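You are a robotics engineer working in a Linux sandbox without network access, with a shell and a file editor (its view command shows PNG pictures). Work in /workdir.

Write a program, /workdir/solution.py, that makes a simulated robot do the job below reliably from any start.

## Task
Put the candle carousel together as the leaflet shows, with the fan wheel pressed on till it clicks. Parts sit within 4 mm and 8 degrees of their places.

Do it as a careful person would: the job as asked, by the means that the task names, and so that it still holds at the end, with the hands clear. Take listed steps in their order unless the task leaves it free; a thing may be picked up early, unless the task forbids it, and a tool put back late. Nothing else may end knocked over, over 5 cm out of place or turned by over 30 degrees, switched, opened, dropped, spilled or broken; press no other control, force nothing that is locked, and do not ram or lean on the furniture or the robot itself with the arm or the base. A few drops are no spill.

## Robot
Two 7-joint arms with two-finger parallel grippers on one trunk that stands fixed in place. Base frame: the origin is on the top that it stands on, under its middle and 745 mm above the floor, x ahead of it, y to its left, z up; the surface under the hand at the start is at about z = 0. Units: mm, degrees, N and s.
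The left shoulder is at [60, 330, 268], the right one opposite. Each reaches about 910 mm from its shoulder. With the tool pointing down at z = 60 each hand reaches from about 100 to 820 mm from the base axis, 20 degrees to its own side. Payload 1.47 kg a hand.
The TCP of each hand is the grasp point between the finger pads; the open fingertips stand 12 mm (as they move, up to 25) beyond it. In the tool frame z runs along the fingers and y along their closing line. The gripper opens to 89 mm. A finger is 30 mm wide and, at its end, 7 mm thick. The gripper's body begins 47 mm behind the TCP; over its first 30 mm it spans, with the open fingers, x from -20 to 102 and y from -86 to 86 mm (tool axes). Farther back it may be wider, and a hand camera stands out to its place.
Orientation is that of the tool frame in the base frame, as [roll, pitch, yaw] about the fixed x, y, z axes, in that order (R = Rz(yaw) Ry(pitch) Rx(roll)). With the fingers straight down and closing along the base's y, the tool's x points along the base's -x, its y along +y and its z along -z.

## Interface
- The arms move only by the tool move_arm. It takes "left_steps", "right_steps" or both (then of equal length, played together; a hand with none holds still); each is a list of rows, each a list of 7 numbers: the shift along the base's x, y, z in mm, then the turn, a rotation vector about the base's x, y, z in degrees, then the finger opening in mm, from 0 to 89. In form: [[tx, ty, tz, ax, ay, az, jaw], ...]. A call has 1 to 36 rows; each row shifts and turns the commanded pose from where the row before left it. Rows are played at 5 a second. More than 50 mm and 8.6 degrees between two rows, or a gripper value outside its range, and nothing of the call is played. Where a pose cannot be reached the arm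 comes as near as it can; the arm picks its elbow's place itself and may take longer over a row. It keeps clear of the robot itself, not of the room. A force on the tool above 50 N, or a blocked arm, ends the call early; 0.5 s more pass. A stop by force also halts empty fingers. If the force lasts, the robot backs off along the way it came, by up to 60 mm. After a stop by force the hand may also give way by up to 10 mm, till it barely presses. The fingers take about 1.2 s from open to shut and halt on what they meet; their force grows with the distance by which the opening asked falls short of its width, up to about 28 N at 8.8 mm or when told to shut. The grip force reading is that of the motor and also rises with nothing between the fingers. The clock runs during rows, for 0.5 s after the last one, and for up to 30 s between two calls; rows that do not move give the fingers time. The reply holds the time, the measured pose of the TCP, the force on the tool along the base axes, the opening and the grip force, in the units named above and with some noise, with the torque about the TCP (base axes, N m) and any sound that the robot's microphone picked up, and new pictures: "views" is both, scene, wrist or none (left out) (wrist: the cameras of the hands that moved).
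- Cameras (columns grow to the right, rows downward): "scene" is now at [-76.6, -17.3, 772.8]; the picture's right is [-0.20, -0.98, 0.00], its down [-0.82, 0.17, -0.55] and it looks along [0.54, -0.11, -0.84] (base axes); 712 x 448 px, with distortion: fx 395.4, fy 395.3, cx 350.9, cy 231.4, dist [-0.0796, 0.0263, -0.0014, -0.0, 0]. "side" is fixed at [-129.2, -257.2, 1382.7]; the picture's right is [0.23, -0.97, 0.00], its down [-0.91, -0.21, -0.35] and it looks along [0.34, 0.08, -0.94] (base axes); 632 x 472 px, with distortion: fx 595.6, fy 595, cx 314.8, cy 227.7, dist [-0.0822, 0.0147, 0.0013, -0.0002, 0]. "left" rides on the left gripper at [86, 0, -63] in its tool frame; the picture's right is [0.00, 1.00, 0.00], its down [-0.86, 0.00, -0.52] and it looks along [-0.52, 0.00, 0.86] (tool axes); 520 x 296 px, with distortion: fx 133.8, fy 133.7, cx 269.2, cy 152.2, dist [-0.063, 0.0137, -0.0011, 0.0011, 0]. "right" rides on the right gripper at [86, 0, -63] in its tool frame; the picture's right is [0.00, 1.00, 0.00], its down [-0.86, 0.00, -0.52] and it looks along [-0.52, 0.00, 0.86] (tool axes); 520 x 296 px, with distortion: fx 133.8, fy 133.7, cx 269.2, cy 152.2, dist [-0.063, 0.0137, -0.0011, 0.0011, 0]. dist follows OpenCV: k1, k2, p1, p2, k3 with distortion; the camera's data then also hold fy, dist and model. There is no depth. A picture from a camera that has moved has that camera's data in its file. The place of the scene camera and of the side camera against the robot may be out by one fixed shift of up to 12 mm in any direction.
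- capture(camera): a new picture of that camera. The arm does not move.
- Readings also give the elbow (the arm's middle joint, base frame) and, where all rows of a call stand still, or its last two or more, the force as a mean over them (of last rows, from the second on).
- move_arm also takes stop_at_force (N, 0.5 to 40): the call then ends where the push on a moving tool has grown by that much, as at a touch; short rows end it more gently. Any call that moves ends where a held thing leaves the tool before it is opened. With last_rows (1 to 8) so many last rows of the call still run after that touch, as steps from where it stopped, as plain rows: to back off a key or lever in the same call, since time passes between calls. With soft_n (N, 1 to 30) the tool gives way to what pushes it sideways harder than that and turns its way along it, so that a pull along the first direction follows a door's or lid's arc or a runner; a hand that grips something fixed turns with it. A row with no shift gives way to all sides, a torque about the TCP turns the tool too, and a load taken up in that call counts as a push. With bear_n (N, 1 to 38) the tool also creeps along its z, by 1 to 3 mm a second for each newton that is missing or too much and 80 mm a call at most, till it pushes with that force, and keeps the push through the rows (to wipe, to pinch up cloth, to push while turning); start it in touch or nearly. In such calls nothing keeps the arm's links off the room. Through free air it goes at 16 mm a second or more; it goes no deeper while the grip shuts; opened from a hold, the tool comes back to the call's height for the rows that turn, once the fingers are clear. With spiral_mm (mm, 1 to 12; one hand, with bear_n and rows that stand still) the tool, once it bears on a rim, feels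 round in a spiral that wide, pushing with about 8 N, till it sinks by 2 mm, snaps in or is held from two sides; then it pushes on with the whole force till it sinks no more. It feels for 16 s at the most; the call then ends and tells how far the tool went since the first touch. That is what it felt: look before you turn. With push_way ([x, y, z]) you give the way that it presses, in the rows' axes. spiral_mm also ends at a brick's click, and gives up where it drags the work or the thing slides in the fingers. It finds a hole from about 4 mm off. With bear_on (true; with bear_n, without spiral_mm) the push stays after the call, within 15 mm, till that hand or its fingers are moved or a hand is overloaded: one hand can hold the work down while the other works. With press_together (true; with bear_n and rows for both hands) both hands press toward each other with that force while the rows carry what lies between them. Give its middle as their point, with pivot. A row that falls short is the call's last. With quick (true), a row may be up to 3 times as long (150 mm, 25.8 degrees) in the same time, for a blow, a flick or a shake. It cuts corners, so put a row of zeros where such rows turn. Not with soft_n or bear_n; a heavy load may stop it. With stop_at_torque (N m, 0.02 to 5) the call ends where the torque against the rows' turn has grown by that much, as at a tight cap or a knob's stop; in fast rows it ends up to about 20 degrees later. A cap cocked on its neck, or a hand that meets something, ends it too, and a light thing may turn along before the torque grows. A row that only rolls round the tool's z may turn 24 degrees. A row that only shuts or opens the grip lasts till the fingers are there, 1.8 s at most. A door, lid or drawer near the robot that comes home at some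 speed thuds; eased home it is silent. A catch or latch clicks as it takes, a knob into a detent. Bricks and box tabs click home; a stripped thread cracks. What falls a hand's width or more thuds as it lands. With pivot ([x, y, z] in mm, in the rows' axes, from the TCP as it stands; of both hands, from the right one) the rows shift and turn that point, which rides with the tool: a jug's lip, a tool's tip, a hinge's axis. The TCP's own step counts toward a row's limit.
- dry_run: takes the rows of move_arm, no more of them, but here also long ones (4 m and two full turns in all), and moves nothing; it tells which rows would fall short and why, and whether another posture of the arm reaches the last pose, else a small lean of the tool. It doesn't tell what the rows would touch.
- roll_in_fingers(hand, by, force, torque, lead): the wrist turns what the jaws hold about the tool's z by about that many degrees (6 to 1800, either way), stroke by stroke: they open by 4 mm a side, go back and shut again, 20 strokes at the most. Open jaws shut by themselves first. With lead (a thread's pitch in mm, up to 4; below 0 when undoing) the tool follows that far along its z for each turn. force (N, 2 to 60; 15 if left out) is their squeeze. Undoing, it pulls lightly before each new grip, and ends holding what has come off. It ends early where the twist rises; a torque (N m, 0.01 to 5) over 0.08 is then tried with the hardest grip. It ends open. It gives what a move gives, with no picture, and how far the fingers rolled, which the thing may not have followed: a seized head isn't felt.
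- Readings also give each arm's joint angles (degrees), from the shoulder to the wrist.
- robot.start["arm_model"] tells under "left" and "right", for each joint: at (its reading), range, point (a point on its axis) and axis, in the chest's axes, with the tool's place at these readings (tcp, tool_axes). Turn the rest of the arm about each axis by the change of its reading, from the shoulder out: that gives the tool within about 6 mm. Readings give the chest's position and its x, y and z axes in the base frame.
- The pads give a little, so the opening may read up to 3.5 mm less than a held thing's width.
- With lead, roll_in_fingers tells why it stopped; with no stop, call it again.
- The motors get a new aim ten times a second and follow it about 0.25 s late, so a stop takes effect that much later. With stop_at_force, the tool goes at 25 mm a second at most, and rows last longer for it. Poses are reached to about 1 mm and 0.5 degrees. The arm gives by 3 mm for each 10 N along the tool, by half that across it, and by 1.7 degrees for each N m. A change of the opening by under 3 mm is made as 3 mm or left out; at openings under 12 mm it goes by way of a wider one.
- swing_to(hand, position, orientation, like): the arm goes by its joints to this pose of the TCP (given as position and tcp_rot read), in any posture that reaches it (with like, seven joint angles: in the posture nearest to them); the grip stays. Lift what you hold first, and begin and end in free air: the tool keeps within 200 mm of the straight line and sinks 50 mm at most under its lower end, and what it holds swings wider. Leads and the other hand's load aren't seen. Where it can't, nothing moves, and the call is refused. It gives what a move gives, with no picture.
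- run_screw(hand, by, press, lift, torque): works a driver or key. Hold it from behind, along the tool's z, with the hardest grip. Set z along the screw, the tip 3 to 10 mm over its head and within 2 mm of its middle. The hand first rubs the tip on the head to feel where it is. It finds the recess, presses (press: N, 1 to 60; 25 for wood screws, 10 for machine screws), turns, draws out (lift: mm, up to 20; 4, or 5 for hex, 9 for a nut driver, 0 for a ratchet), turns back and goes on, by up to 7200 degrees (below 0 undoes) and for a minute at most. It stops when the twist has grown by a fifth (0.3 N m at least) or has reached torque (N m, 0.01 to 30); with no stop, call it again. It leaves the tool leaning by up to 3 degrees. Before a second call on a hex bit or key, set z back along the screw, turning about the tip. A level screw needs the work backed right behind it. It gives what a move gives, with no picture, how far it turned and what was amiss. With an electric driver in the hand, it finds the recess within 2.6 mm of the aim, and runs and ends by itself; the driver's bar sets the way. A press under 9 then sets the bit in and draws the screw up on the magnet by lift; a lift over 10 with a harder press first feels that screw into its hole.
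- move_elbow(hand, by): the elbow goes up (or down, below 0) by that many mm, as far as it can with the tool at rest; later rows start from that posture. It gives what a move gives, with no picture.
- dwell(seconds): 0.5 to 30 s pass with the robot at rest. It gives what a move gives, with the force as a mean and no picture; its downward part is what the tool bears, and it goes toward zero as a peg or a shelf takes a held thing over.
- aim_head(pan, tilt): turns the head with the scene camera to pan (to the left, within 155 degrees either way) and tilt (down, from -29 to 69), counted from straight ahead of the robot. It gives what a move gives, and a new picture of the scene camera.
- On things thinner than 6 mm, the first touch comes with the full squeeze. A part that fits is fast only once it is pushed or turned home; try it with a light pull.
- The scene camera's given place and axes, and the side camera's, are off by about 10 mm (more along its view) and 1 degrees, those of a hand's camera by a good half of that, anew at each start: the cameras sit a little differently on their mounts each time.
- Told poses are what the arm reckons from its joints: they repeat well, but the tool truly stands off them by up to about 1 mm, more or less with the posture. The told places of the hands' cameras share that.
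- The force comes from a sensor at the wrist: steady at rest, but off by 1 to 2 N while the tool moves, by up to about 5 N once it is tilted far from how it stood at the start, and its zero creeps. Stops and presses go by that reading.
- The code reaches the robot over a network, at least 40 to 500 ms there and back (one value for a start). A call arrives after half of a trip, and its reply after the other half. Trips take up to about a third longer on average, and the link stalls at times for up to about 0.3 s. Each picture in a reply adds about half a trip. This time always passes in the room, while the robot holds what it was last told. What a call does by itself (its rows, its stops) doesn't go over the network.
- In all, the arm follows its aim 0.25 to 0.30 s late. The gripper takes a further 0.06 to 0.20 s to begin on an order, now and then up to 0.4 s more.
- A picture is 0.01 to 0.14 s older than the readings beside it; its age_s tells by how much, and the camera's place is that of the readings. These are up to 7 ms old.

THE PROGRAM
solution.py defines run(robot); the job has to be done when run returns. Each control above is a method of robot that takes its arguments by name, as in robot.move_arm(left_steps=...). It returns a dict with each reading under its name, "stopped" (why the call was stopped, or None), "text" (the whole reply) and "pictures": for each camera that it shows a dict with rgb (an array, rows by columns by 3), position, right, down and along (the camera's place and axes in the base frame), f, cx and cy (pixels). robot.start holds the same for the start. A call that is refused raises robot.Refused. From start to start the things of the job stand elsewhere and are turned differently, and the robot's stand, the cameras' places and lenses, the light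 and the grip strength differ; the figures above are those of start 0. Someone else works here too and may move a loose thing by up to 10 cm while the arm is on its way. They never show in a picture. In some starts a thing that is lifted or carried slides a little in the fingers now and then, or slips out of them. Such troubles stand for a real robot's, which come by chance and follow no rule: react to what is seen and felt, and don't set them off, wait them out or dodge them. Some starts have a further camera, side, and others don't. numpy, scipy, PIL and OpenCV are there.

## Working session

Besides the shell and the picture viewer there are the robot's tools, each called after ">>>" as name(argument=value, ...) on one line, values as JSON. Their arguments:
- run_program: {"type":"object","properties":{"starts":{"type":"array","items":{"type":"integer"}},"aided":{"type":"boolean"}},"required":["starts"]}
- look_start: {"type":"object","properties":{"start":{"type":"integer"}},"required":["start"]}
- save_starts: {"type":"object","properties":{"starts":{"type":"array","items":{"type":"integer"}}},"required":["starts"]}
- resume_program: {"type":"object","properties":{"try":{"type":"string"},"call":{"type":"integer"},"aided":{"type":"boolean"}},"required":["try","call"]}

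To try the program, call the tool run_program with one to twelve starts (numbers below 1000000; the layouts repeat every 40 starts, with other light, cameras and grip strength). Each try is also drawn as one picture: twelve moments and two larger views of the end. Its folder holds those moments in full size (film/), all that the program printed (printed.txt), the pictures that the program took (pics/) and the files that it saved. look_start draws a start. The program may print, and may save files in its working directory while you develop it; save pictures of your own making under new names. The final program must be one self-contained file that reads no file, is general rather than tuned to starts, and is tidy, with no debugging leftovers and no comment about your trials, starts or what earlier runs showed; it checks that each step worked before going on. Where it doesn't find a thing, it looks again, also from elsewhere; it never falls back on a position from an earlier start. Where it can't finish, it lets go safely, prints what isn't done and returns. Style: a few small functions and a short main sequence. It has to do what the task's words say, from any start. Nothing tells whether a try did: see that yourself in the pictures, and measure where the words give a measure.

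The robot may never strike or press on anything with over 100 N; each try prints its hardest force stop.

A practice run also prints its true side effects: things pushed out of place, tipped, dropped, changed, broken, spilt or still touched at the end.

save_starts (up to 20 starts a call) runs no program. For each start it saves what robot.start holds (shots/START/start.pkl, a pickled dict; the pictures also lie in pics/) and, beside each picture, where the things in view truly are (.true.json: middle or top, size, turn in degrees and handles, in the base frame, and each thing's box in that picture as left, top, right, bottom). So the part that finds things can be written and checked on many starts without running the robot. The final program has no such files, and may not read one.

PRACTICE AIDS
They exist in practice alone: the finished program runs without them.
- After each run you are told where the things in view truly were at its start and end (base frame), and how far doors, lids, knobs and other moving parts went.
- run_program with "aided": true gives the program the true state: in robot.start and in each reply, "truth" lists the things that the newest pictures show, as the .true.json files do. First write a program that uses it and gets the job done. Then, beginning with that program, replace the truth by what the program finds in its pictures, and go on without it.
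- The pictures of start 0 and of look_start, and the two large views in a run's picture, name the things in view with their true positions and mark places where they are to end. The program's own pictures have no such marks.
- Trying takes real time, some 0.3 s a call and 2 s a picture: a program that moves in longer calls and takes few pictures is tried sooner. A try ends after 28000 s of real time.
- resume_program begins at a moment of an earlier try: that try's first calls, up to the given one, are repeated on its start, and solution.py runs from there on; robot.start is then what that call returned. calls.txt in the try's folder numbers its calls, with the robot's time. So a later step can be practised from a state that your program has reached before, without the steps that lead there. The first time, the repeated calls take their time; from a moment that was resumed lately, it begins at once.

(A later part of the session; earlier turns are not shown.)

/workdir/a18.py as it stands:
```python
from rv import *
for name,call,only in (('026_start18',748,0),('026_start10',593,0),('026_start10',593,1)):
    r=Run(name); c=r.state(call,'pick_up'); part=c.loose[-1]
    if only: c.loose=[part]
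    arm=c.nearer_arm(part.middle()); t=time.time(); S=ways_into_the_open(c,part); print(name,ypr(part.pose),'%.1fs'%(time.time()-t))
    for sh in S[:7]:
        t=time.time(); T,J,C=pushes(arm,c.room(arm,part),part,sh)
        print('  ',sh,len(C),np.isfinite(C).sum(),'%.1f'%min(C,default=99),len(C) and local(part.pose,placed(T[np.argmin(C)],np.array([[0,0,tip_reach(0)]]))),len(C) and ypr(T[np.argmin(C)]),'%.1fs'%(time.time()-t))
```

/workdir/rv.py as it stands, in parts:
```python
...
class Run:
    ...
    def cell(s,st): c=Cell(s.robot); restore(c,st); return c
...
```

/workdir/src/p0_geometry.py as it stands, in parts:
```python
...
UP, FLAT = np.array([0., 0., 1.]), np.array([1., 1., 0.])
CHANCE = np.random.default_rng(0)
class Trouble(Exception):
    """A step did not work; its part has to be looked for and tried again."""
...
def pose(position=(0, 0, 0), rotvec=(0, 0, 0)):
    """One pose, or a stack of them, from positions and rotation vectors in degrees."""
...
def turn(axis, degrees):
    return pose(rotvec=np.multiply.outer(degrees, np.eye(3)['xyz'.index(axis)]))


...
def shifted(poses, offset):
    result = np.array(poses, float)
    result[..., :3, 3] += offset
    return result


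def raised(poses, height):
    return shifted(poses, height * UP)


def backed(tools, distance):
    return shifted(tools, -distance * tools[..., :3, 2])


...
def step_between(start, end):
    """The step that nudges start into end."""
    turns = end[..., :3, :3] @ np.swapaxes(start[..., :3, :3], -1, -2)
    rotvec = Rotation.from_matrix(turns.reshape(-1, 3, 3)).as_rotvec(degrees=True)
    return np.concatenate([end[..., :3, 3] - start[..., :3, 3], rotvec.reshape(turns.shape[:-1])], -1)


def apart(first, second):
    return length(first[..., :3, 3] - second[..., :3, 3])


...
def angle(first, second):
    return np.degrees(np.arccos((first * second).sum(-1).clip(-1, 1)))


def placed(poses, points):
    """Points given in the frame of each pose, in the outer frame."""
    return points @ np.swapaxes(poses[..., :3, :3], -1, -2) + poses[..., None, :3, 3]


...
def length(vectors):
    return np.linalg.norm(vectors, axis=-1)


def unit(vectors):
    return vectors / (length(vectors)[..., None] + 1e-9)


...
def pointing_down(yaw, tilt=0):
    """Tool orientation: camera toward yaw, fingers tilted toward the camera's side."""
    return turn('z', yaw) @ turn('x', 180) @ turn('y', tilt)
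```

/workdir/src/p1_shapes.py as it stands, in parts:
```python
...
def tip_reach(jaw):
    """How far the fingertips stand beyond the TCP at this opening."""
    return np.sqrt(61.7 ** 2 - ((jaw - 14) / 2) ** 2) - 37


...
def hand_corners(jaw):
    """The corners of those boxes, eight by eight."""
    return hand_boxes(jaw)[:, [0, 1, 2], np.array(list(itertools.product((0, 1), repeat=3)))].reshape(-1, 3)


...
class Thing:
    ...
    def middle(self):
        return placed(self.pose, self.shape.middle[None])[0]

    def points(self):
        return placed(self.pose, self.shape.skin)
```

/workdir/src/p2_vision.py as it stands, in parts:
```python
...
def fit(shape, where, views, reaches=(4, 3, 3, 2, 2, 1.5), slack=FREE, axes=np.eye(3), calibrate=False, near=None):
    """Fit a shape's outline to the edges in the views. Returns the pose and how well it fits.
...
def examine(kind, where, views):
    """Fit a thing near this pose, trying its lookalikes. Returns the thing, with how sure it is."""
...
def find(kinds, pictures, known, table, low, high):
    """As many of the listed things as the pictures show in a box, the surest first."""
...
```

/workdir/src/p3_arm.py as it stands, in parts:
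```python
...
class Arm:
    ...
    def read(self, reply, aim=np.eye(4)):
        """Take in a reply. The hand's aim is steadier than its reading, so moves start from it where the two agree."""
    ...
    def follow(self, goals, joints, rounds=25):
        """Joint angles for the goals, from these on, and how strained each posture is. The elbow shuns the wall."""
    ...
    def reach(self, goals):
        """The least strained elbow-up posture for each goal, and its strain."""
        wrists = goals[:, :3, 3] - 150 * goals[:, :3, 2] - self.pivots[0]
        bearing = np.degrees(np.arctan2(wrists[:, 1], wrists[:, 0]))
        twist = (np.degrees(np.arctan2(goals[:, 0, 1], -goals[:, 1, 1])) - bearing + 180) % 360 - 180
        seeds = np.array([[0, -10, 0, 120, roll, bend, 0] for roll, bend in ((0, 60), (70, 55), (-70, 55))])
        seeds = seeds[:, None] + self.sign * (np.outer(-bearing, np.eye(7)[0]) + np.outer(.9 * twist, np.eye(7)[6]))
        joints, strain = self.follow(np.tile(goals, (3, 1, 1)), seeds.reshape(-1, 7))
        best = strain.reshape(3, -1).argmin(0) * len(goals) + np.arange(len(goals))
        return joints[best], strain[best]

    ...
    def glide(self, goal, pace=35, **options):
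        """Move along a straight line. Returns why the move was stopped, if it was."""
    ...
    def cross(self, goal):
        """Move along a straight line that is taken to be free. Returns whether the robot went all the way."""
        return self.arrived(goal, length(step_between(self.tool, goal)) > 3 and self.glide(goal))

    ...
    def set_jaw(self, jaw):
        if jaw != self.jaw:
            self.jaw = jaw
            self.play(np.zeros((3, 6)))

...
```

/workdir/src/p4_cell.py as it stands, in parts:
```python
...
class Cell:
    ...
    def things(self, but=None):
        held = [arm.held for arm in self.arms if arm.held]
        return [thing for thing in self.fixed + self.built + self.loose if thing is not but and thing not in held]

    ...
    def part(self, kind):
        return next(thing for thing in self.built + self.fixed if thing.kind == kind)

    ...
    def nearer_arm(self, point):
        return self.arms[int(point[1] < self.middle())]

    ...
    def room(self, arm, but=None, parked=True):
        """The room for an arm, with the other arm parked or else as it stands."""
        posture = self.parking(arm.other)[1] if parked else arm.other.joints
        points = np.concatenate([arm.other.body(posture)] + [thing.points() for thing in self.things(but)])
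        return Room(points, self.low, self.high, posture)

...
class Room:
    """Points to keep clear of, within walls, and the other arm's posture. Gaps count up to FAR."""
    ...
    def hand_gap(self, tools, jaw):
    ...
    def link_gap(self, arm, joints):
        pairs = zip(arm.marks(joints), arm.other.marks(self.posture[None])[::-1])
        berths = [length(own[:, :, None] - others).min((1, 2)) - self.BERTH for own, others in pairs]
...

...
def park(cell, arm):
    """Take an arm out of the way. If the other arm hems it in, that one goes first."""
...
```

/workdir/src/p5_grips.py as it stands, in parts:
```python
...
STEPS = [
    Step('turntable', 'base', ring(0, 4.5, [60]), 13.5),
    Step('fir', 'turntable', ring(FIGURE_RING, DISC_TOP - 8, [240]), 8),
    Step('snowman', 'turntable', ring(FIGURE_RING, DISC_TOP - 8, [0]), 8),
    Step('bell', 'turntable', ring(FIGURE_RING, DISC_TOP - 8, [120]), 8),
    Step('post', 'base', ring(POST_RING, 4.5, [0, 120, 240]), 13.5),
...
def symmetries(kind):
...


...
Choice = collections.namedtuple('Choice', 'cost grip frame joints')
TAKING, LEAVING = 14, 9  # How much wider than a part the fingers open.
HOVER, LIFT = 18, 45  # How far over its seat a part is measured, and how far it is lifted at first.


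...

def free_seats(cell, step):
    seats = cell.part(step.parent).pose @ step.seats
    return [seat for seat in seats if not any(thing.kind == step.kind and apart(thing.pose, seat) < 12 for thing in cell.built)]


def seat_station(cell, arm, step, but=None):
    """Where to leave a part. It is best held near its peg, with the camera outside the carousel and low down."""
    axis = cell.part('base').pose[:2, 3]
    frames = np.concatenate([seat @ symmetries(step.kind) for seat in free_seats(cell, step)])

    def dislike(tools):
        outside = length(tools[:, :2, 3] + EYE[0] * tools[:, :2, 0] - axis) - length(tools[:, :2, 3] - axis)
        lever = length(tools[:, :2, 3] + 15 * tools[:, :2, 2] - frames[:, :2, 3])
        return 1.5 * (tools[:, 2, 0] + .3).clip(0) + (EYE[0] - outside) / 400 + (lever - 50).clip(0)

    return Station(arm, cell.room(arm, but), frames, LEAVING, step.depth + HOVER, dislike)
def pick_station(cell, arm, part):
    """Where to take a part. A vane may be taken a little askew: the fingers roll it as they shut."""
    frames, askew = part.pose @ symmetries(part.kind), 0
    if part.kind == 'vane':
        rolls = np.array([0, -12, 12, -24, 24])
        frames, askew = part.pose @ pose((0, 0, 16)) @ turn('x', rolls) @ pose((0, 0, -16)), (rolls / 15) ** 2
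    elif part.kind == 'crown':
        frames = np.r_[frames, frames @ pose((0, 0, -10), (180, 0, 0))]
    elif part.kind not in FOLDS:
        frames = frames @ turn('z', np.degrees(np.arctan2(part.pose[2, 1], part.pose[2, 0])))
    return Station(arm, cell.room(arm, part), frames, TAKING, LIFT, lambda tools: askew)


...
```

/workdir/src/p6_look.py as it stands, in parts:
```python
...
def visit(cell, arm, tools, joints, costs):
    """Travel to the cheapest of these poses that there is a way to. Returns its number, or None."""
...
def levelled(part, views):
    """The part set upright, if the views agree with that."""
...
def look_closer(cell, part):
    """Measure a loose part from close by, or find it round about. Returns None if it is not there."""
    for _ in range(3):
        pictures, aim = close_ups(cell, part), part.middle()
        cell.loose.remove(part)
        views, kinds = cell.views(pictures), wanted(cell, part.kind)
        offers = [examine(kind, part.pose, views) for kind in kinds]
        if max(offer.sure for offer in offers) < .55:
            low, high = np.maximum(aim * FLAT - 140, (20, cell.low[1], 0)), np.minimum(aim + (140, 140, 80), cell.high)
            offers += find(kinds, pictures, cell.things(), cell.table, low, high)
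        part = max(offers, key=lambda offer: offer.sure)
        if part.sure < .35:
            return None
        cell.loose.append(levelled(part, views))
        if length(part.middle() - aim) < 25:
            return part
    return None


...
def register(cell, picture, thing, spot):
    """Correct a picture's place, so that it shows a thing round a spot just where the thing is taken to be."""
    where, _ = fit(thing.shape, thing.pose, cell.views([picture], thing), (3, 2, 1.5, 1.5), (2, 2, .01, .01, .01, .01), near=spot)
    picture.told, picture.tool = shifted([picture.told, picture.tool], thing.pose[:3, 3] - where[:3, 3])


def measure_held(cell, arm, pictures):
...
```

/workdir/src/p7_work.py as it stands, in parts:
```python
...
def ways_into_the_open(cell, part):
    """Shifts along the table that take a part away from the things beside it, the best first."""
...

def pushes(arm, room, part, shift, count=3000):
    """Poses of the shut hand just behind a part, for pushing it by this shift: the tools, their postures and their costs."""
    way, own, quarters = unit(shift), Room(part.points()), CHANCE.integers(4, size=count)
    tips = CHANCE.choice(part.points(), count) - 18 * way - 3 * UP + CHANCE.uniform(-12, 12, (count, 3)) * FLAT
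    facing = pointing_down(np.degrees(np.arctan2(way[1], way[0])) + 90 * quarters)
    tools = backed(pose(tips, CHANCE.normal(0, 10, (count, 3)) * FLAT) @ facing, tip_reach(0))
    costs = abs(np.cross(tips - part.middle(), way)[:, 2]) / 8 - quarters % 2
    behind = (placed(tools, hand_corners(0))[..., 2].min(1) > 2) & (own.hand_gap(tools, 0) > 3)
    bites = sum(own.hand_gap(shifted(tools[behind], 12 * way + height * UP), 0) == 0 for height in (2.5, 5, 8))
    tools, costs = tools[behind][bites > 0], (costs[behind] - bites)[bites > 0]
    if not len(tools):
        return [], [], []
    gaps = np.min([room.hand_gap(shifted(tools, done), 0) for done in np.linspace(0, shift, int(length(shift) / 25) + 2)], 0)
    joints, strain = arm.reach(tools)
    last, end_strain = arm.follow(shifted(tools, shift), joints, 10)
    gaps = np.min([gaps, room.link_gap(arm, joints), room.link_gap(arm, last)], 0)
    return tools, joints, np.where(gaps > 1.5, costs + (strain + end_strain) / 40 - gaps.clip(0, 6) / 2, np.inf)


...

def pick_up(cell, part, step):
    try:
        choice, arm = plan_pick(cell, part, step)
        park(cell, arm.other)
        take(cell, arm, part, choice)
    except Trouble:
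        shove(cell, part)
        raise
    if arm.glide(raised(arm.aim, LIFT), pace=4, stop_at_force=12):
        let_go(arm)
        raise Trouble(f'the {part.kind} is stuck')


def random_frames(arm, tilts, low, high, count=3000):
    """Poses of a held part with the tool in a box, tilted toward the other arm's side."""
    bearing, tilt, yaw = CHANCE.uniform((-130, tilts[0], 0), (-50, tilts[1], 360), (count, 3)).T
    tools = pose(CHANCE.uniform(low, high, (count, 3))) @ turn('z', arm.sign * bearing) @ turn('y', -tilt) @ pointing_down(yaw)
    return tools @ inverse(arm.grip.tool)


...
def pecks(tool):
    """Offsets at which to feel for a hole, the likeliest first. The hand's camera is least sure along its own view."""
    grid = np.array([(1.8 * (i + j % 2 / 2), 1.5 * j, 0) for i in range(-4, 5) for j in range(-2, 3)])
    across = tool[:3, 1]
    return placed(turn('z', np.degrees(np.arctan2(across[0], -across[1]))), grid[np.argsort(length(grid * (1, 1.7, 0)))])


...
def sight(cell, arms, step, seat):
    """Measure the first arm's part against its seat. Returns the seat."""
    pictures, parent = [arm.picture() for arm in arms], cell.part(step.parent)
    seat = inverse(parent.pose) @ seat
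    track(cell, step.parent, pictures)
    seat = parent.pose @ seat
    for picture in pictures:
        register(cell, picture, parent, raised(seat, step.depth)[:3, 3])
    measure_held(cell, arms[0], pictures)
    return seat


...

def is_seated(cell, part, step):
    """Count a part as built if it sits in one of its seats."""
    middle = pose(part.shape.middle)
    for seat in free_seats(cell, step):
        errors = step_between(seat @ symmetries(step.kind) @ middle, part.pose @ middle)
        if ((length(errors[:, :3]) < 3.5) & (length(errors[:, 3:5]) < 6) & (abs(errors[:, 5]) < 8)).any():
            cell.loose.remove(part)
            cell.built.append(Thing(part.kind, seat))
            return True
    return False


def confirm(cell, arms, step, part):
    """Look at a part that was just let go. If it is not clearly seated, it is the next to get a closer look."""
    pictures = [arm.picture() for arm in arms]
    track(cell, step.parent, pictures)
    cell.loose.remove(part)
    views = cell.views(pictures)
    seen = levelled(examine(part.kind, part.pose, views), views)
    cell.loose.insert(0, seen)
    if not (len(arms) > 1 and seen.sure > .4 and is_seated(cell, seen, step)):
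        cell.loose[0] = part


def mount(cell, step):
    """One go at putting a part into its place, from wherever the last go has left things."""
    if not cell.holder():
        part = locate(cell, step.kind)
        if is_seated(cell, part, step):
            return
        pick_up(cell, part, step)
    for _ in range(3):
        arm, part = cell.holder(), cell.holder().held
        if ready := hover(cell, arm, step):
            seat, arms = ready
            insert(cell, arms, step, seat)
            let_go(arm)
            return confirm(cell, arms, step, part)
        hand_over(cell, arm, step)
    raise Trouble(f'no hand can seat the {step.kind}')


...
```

```bash
cd /workdir && export OMP_NUM_THREADS=1 && python - <<'E'
s=open('src/p7_work.py').read()
a=s.index('def pushes'); b=s.index('def pick_up')
s=s[:a]+'''def pushes(arm, room, part, shift, count=4000):
    """Poses with one fingertip just behind a part, for pushing it by this shift: the tools, their postures and their costs."""
    way, own, quarters = unit(shift), Room(part.points()), CHANCE.integers(4, size=count)
    tips = CHANCE.choice(part.points(), count) - 16 * way - 3 * UP + CHANCE.uniform(-12, 12, (count, 3)) * FLAT
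    fingers = pose(tips, CHANCE.normal(0, 10, (count, 3)) * FLAT) @ pointing_down(bearing(way) + 90 * quarters)
    tools = fingers @ pose((0, CHANCE.choice([-1, 1]) * (PUSHING / 2 + 3), -tip_reach(PUSHING)))
    costs = abs(np.cross(tips - part.middle(), way)[:, 2]) / 8 - quarters % 2
    behind = (placed(tools, hand_corners(PUSHING))[..., 2].min(1) > 2) & (own.hand_gap(tools, PUSHING) > 3)
    bites = sum(own.hand_gap(shifted(tools[behind], 12 * way + height * UP), PUSHING) == 0 for height in (2.5, 5, 8))
    tools, costs = tools[behind][bites > 0], (costs[behind] - bites)[bites > 0]
    if not len(tools):
        return [], [], []
    joints, strain = arm.reach(tools)
    last, end_strain = arm.follow(shifted(tools, shift), joints, 10)
    gaps = [room.hand_gap(shifted(tools, done), PUSHING) for done in np.linspace(0, shift, int(length(shift) / 25) + 2)]
    gaps = np.min([*gaps, room.link_gap(arm, joints), room.link_gap(arm, last)], 0)
    return tools, joints, np.where(gaps > 1.5, costs + (strain + end_strain) / 40 - gaps.clip(0, 6) / 2, np.inf)


def shove(cell, part):
    """Push a part that lies hemmed in into the open."""
    arm = cell.nearer_arm(part.middle())
    for shift in ways_into_the_open(cell, part) if angle(part.pose[:3, 2], UP) > 20 else ():
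        tools, joints, costs = pushes(arm, cell.room(arm, part), part, shift)
        if min(costs, default=np.inf) < 2:
            park(cell, arm.other)
            arm.set_jaw(PUSHING)
            best = visit(cell, arm, raised(tools, 35), joints, costs)
            if best is not None and not arm.glide(tools[best], pace=3, stop_at_force=4):
                arm.glide(shifted(tools[best], shift), pace=5, stop_at_force=6)
                part.pose = shifted(part.pose, (arm.tool - tools[best])[:3, 3] * FLAT)
                arm.glide(shifted(arm.aim, 40 * UP - 4 * unit(shift)), pace=10)
            return


'''+s[b:]
s=s.replace("    return placed(turn('z', np.degrees(np.arctan2(across[0], -across[1]))), grid","    return placed(turn('z', bearing(tool[:3, 1]) + 90), grid").replace("    across = tool[:3, 1]\n","")
s=s.replace('''    bearing, tilt, yaw = CHANCE.uniform((-130''','''    heading, tilt, yaw = CHANCE.uniform((-130''').replace("turn('z', arm.sign * bearing)","turn('z', arm.sign * heading)")
open('src/p7_work.py','w').write(s)
s=open('src/p0_geometry.py').read()
s=s.replace('''def placed(poses''','''def bearing(vectors):
    return np.degrees(np.arctan2(vectors[..., 1], vectors[..., 0]))


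def placed(poses''')
open('src/p0_geometry.py','w').write(s)
s=open('src/p3_arm.py').read()
s=s.replace('''        wrists = goals[:, :3, 3] - 150 * goals[:, :3, 2] - self.pivots[0]
        bearing = np.degrees(np.arctan2(wrists[:, 1], wrists[:, 0]))
        twist = (np.degrees(np.arctan2(goals[:, 0, 1], -goals[:, 1, 1])) - bearing + 180) % 360 - 180
''','''        heading = bearing(backed(goals, 150)[:, :3, 3] - self.pivots[0])
        twist = (bearing(goals[:, :3, 1]) - heading + 270) % 360 - 180
''').replace("np.outer(-bearing, np.eye(7)[0])","np.outer(-heading, np.eye(7)[0])")
open('src/p3_arm.py','w').write(s)
s=open('src/p5_grips.py').read()
s=s.replace("turn('z', np.degrees(np.arctan2(part.pose[2, 1], part.pose[2, 0])))","turn('z', bearing(part.pose[2]))")
s=s.replace("TAKING, LEAVING = 14, 9  # How much wider than a part the fingers open.\n","TAKING, LEAVING = 14, 9  # How much wider than a part the fingers open.\nPUSHING = 50  # The opening at which one finger pushes a part.\n")
open('src/p5_grips.py','w').write(s)
E
python - <<'E'
import numpy as np
for a in (0,30,100,-120,179):
    x,y=np.cos(np.radians(a)),np.sin(np.radians(a)); print(a,round((np.degrees(np.arctan2(x,-y))+180)%360-180),(a+270)%360-180)
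E
sed -i 's/placed(T\[np.argmin(C)\],np.array(\[\[0,0,tip_reach(0)\]\]))/placed(T[np.argmin(C)],np.array([[0,28,tip_reach(50)],[0,-28,tip_reach(50)]]))/; s/local(part.pose,\(placed.*\]\]))\)),len/local(part.pose,\1).ravel(),len/' a18.py; python a18.py
```

```text
0 90 90
30 120 120
100 -170 -170
-120 -30 -30
179 -91 -91
026_start18 [ 220.6 -424.     3.9  -36.9    7.  -119.9] 0.3s
   [ -8.  -79.6   0. ] 62 1 -1.5 [ -5.6 -56.3 -20.1 -25.2  -5.6  -6.5] [ 205.9 -396.2   34.6  162.3    0.5  -95.9] 0.6s
   [ -12.1 -119.4    0. ] 67 2 -2.1 [-14.9 -15.4   8.8  35.5  -1.7  28.9] [ 224.4 -437.3   43.7 -178.3  -16.4  174. ] 0.6s
   [-16.4  36.5  -0. ] 46 1 -1.6 [102.3  -8.4  20.5  58.   24.4  30.6] [ 202.6 -507.9   31.1  173.6    9.6  -66.3] 0.6s
   [-12.8  79.   -0. ] 38 2 -3.7 [97.1 23.4 62.8 58.4  5.5 26.5] [ 220.6 -506.5   41.   165.3   20.6    6.5] 0.6s
   [-23.4 -32.5   0. ] 47 0 inf [ 28.3 -16.7  29.7 -21.1   1.9  10.8] [ 230.8 -428.4   44.   158.7   10.4  -37.7] 0.6s
   [-25.3  31.   -0. ] 113 3 -3.9 [103.6 -14.6  28.9  52.6   8.5  27.3] [ 202.8 -507.5   37.1  169.5   30.6  -53.7] 0.7s
   [-19.2 118.4  -0. ] 22 0 inf [ 57.4 -23.1  13.6  24.1  19.8  27. ] [ 213.3 -467.4   37.5  168.8    4.4  -81.2] 0.6s
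026_start10 [ 385.4 -435.4   12.4  -77.3   -4.1   -7.2] 0.3s
   [160.    0.4   0. ] 66 0 inf [-20.  -10.4 -54.6 -27.3   2.8  -0.6] [ 358.3 -459.4   30.4  178.5   -0.8    0.2] 0.7s
   [240.    0.6   0. ] 55 0 inf [-25.6  -3.3  13.8 -17.6 -25.  -37.2] [ 362.7 -442.9   43.6 -169.2   -3.6  179.8] 0.7s
   [200.    0.5   0. ] 63 0 inf [-76.3  -8.5  -0.1 -21.   -1.9   5.7] [ 337.5 -427.5   36.6  178.8   -0.5  -89.8] 0.7s
026_start10 [ 385.4 -435.4   12.4  -77.3   -4.1   -7.2] 0.2s
   [200.    0.5   0. ] 54 3 -2.5 [-26.7  -1.    4.3 -19.3 -14.6 -49.5] [ 362.1 -455.3   35.2 -177.9   -7.1 -180. ] 0.7s
   [-240.    -0.6   -0. ] 89 8 -2.9 [108.2  -9.2  14.2  54.6 -25.2  11.1] [ 469.9 -434.9   59.2 -168.5    5.2   90.7] 0.8s
   [240.    0.6   0. ] 56 4 -1.8 [-32.4  -6.9  66.7 -27.4  -5.2  10.9] [ 362.2 -400.6   45.9  165.9   -7.4 -178.9] 0.7s
   [160.    0.4   0. ] 66 3 -2.9 [-32.   -0.9  10.1 -37.9   2.6  65.7] [ 357.9 -397.4   39.  -171.2    7.8    0.7] 0.7s
   [120.    0.3   0. ] 71 4 -3.3 [-31.5  -1.7   9.2 -38.5   9.   63.8] [ 358.6 -395.3   36.1 -178.8    9.7    0.2] 0.7s
```

```bash
cd /workdir && export OMP_NUM_THREADS=1 && python - <<'E'
s=open('src/p5_grips.py').read()
s=s.replace('''def free_seats(cell, step):
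    seats = cell.part(step.parent).pose @ step.seats
    return [seat for seat in seats if not any(thing.kind == step.kind and apart(thing.pose, seat) < 12 for thing in cell.built)]
''','''def free_seats(cell, step):
    seats = [seat for parent in cell.built if parent.kind == step.parent for seat in parent.pose @ step.seats]
    return [seat for seat in seats if not any(thing.kind == step.kind and apart(thing.pose, seat) < 12 for thing in cell.built)]


def seats_under(cell, part):
    """The free seats that a part is seen to sit in: one or none."""
    step, middle = next(step for step in STEPS if step.kind == part.kind), pose(part.shape.middle)

    def holds(seat):
        errors = step_between(seat @ symmetries(step.kind) @ middle, part.pose @ middle)
        return ((length(errors[:, :3]) < 3.5) & (length(errors[:, 3:5]) < 6) & (abs(errors[:, 5]) < 8)).any()

    return [seat for seat in free_seats(cell, step) if part.sure > .15 and holds(seat)]
''')
open('src/p5_grips.py','w').write(s)

s=open('src/p6_look.py').read()
s=s.replace('''        offers = [examine(kind, part.pose, views) for kind in kinds]
        if max(offer.sure for offer in offers) < .55:
''','''        offers = [levelled(examine(kind, part.pose, views), views) for kind in kinds]
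        if seats_under(cell, offers[0]):
            cell.loose.append(offers[0])
            return offers[0]
        if max(offer.sure for offer in offers) < .55:
''').replace('''            offers += find(kinds, pictures, cell.things(), cell.table, low, high)
''','''            offers += [levelled(offer, views) for offer in find(kinds, pictures, cell.things(), cell.table, low, high)]
''').replace("        cell.loose.append(levelled(part, views))\n","        cell.loose.append(part)\n")
s=s.replace('''    """Correct a picture's place, so that it shows a thing round a spot just where the thing is taken to be."""
    where, _ = fit(''','''    """Correct a picture's place, so that it shows a thing round a spot just where it is taken to be. Returns how well it does."""
    where, score = fit(''').replace('''thing.pose[:3, 3] - where[:3, 3])
''','''thing.pose[:3, 3] - where[:3, 3])
    return score
''')
open('src/p6_look.py','w').write(s)

s=open('src/p7_work.py').read()
a=s.index('def is_seated'); b=s.index('def confirm')
s=s[:a]+'''def is_seated(cell, part):
    """Count a part as built if it sits in one of its seats."""
    for seat in seats_under(cell, part):
        cell.loose.remove(part)
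        cell.built.append(Thing(part.kind, seat))
        return True
    return False


'''+s[b:]
s=s.replace("if not (len(arms) > 1 and seen.sure > .4 and is_seated(cell, seen, step)):","if not (len(arms) > 1 and is_seated(cell, seen)):").replace("if is_seated(cell, part, step):","if is_seated(cell, part):")
s=s.replace('''    for picture in pictures:
        register(cell, picture, parent, raised(seat, step.depth)[:3, 3])
''','''    if max([register(cell, picture, parent, raised(seat, step.depth)[:3, 3]) for picture in pictures]) < .22:
        raise Trouble(f'the {step.parent} is not seen in its place')
''')
open('src/p7_work.py','w').write(s)
E
./build.sh; cp -r src v/src_029
```

```text
1840 solution.py
```

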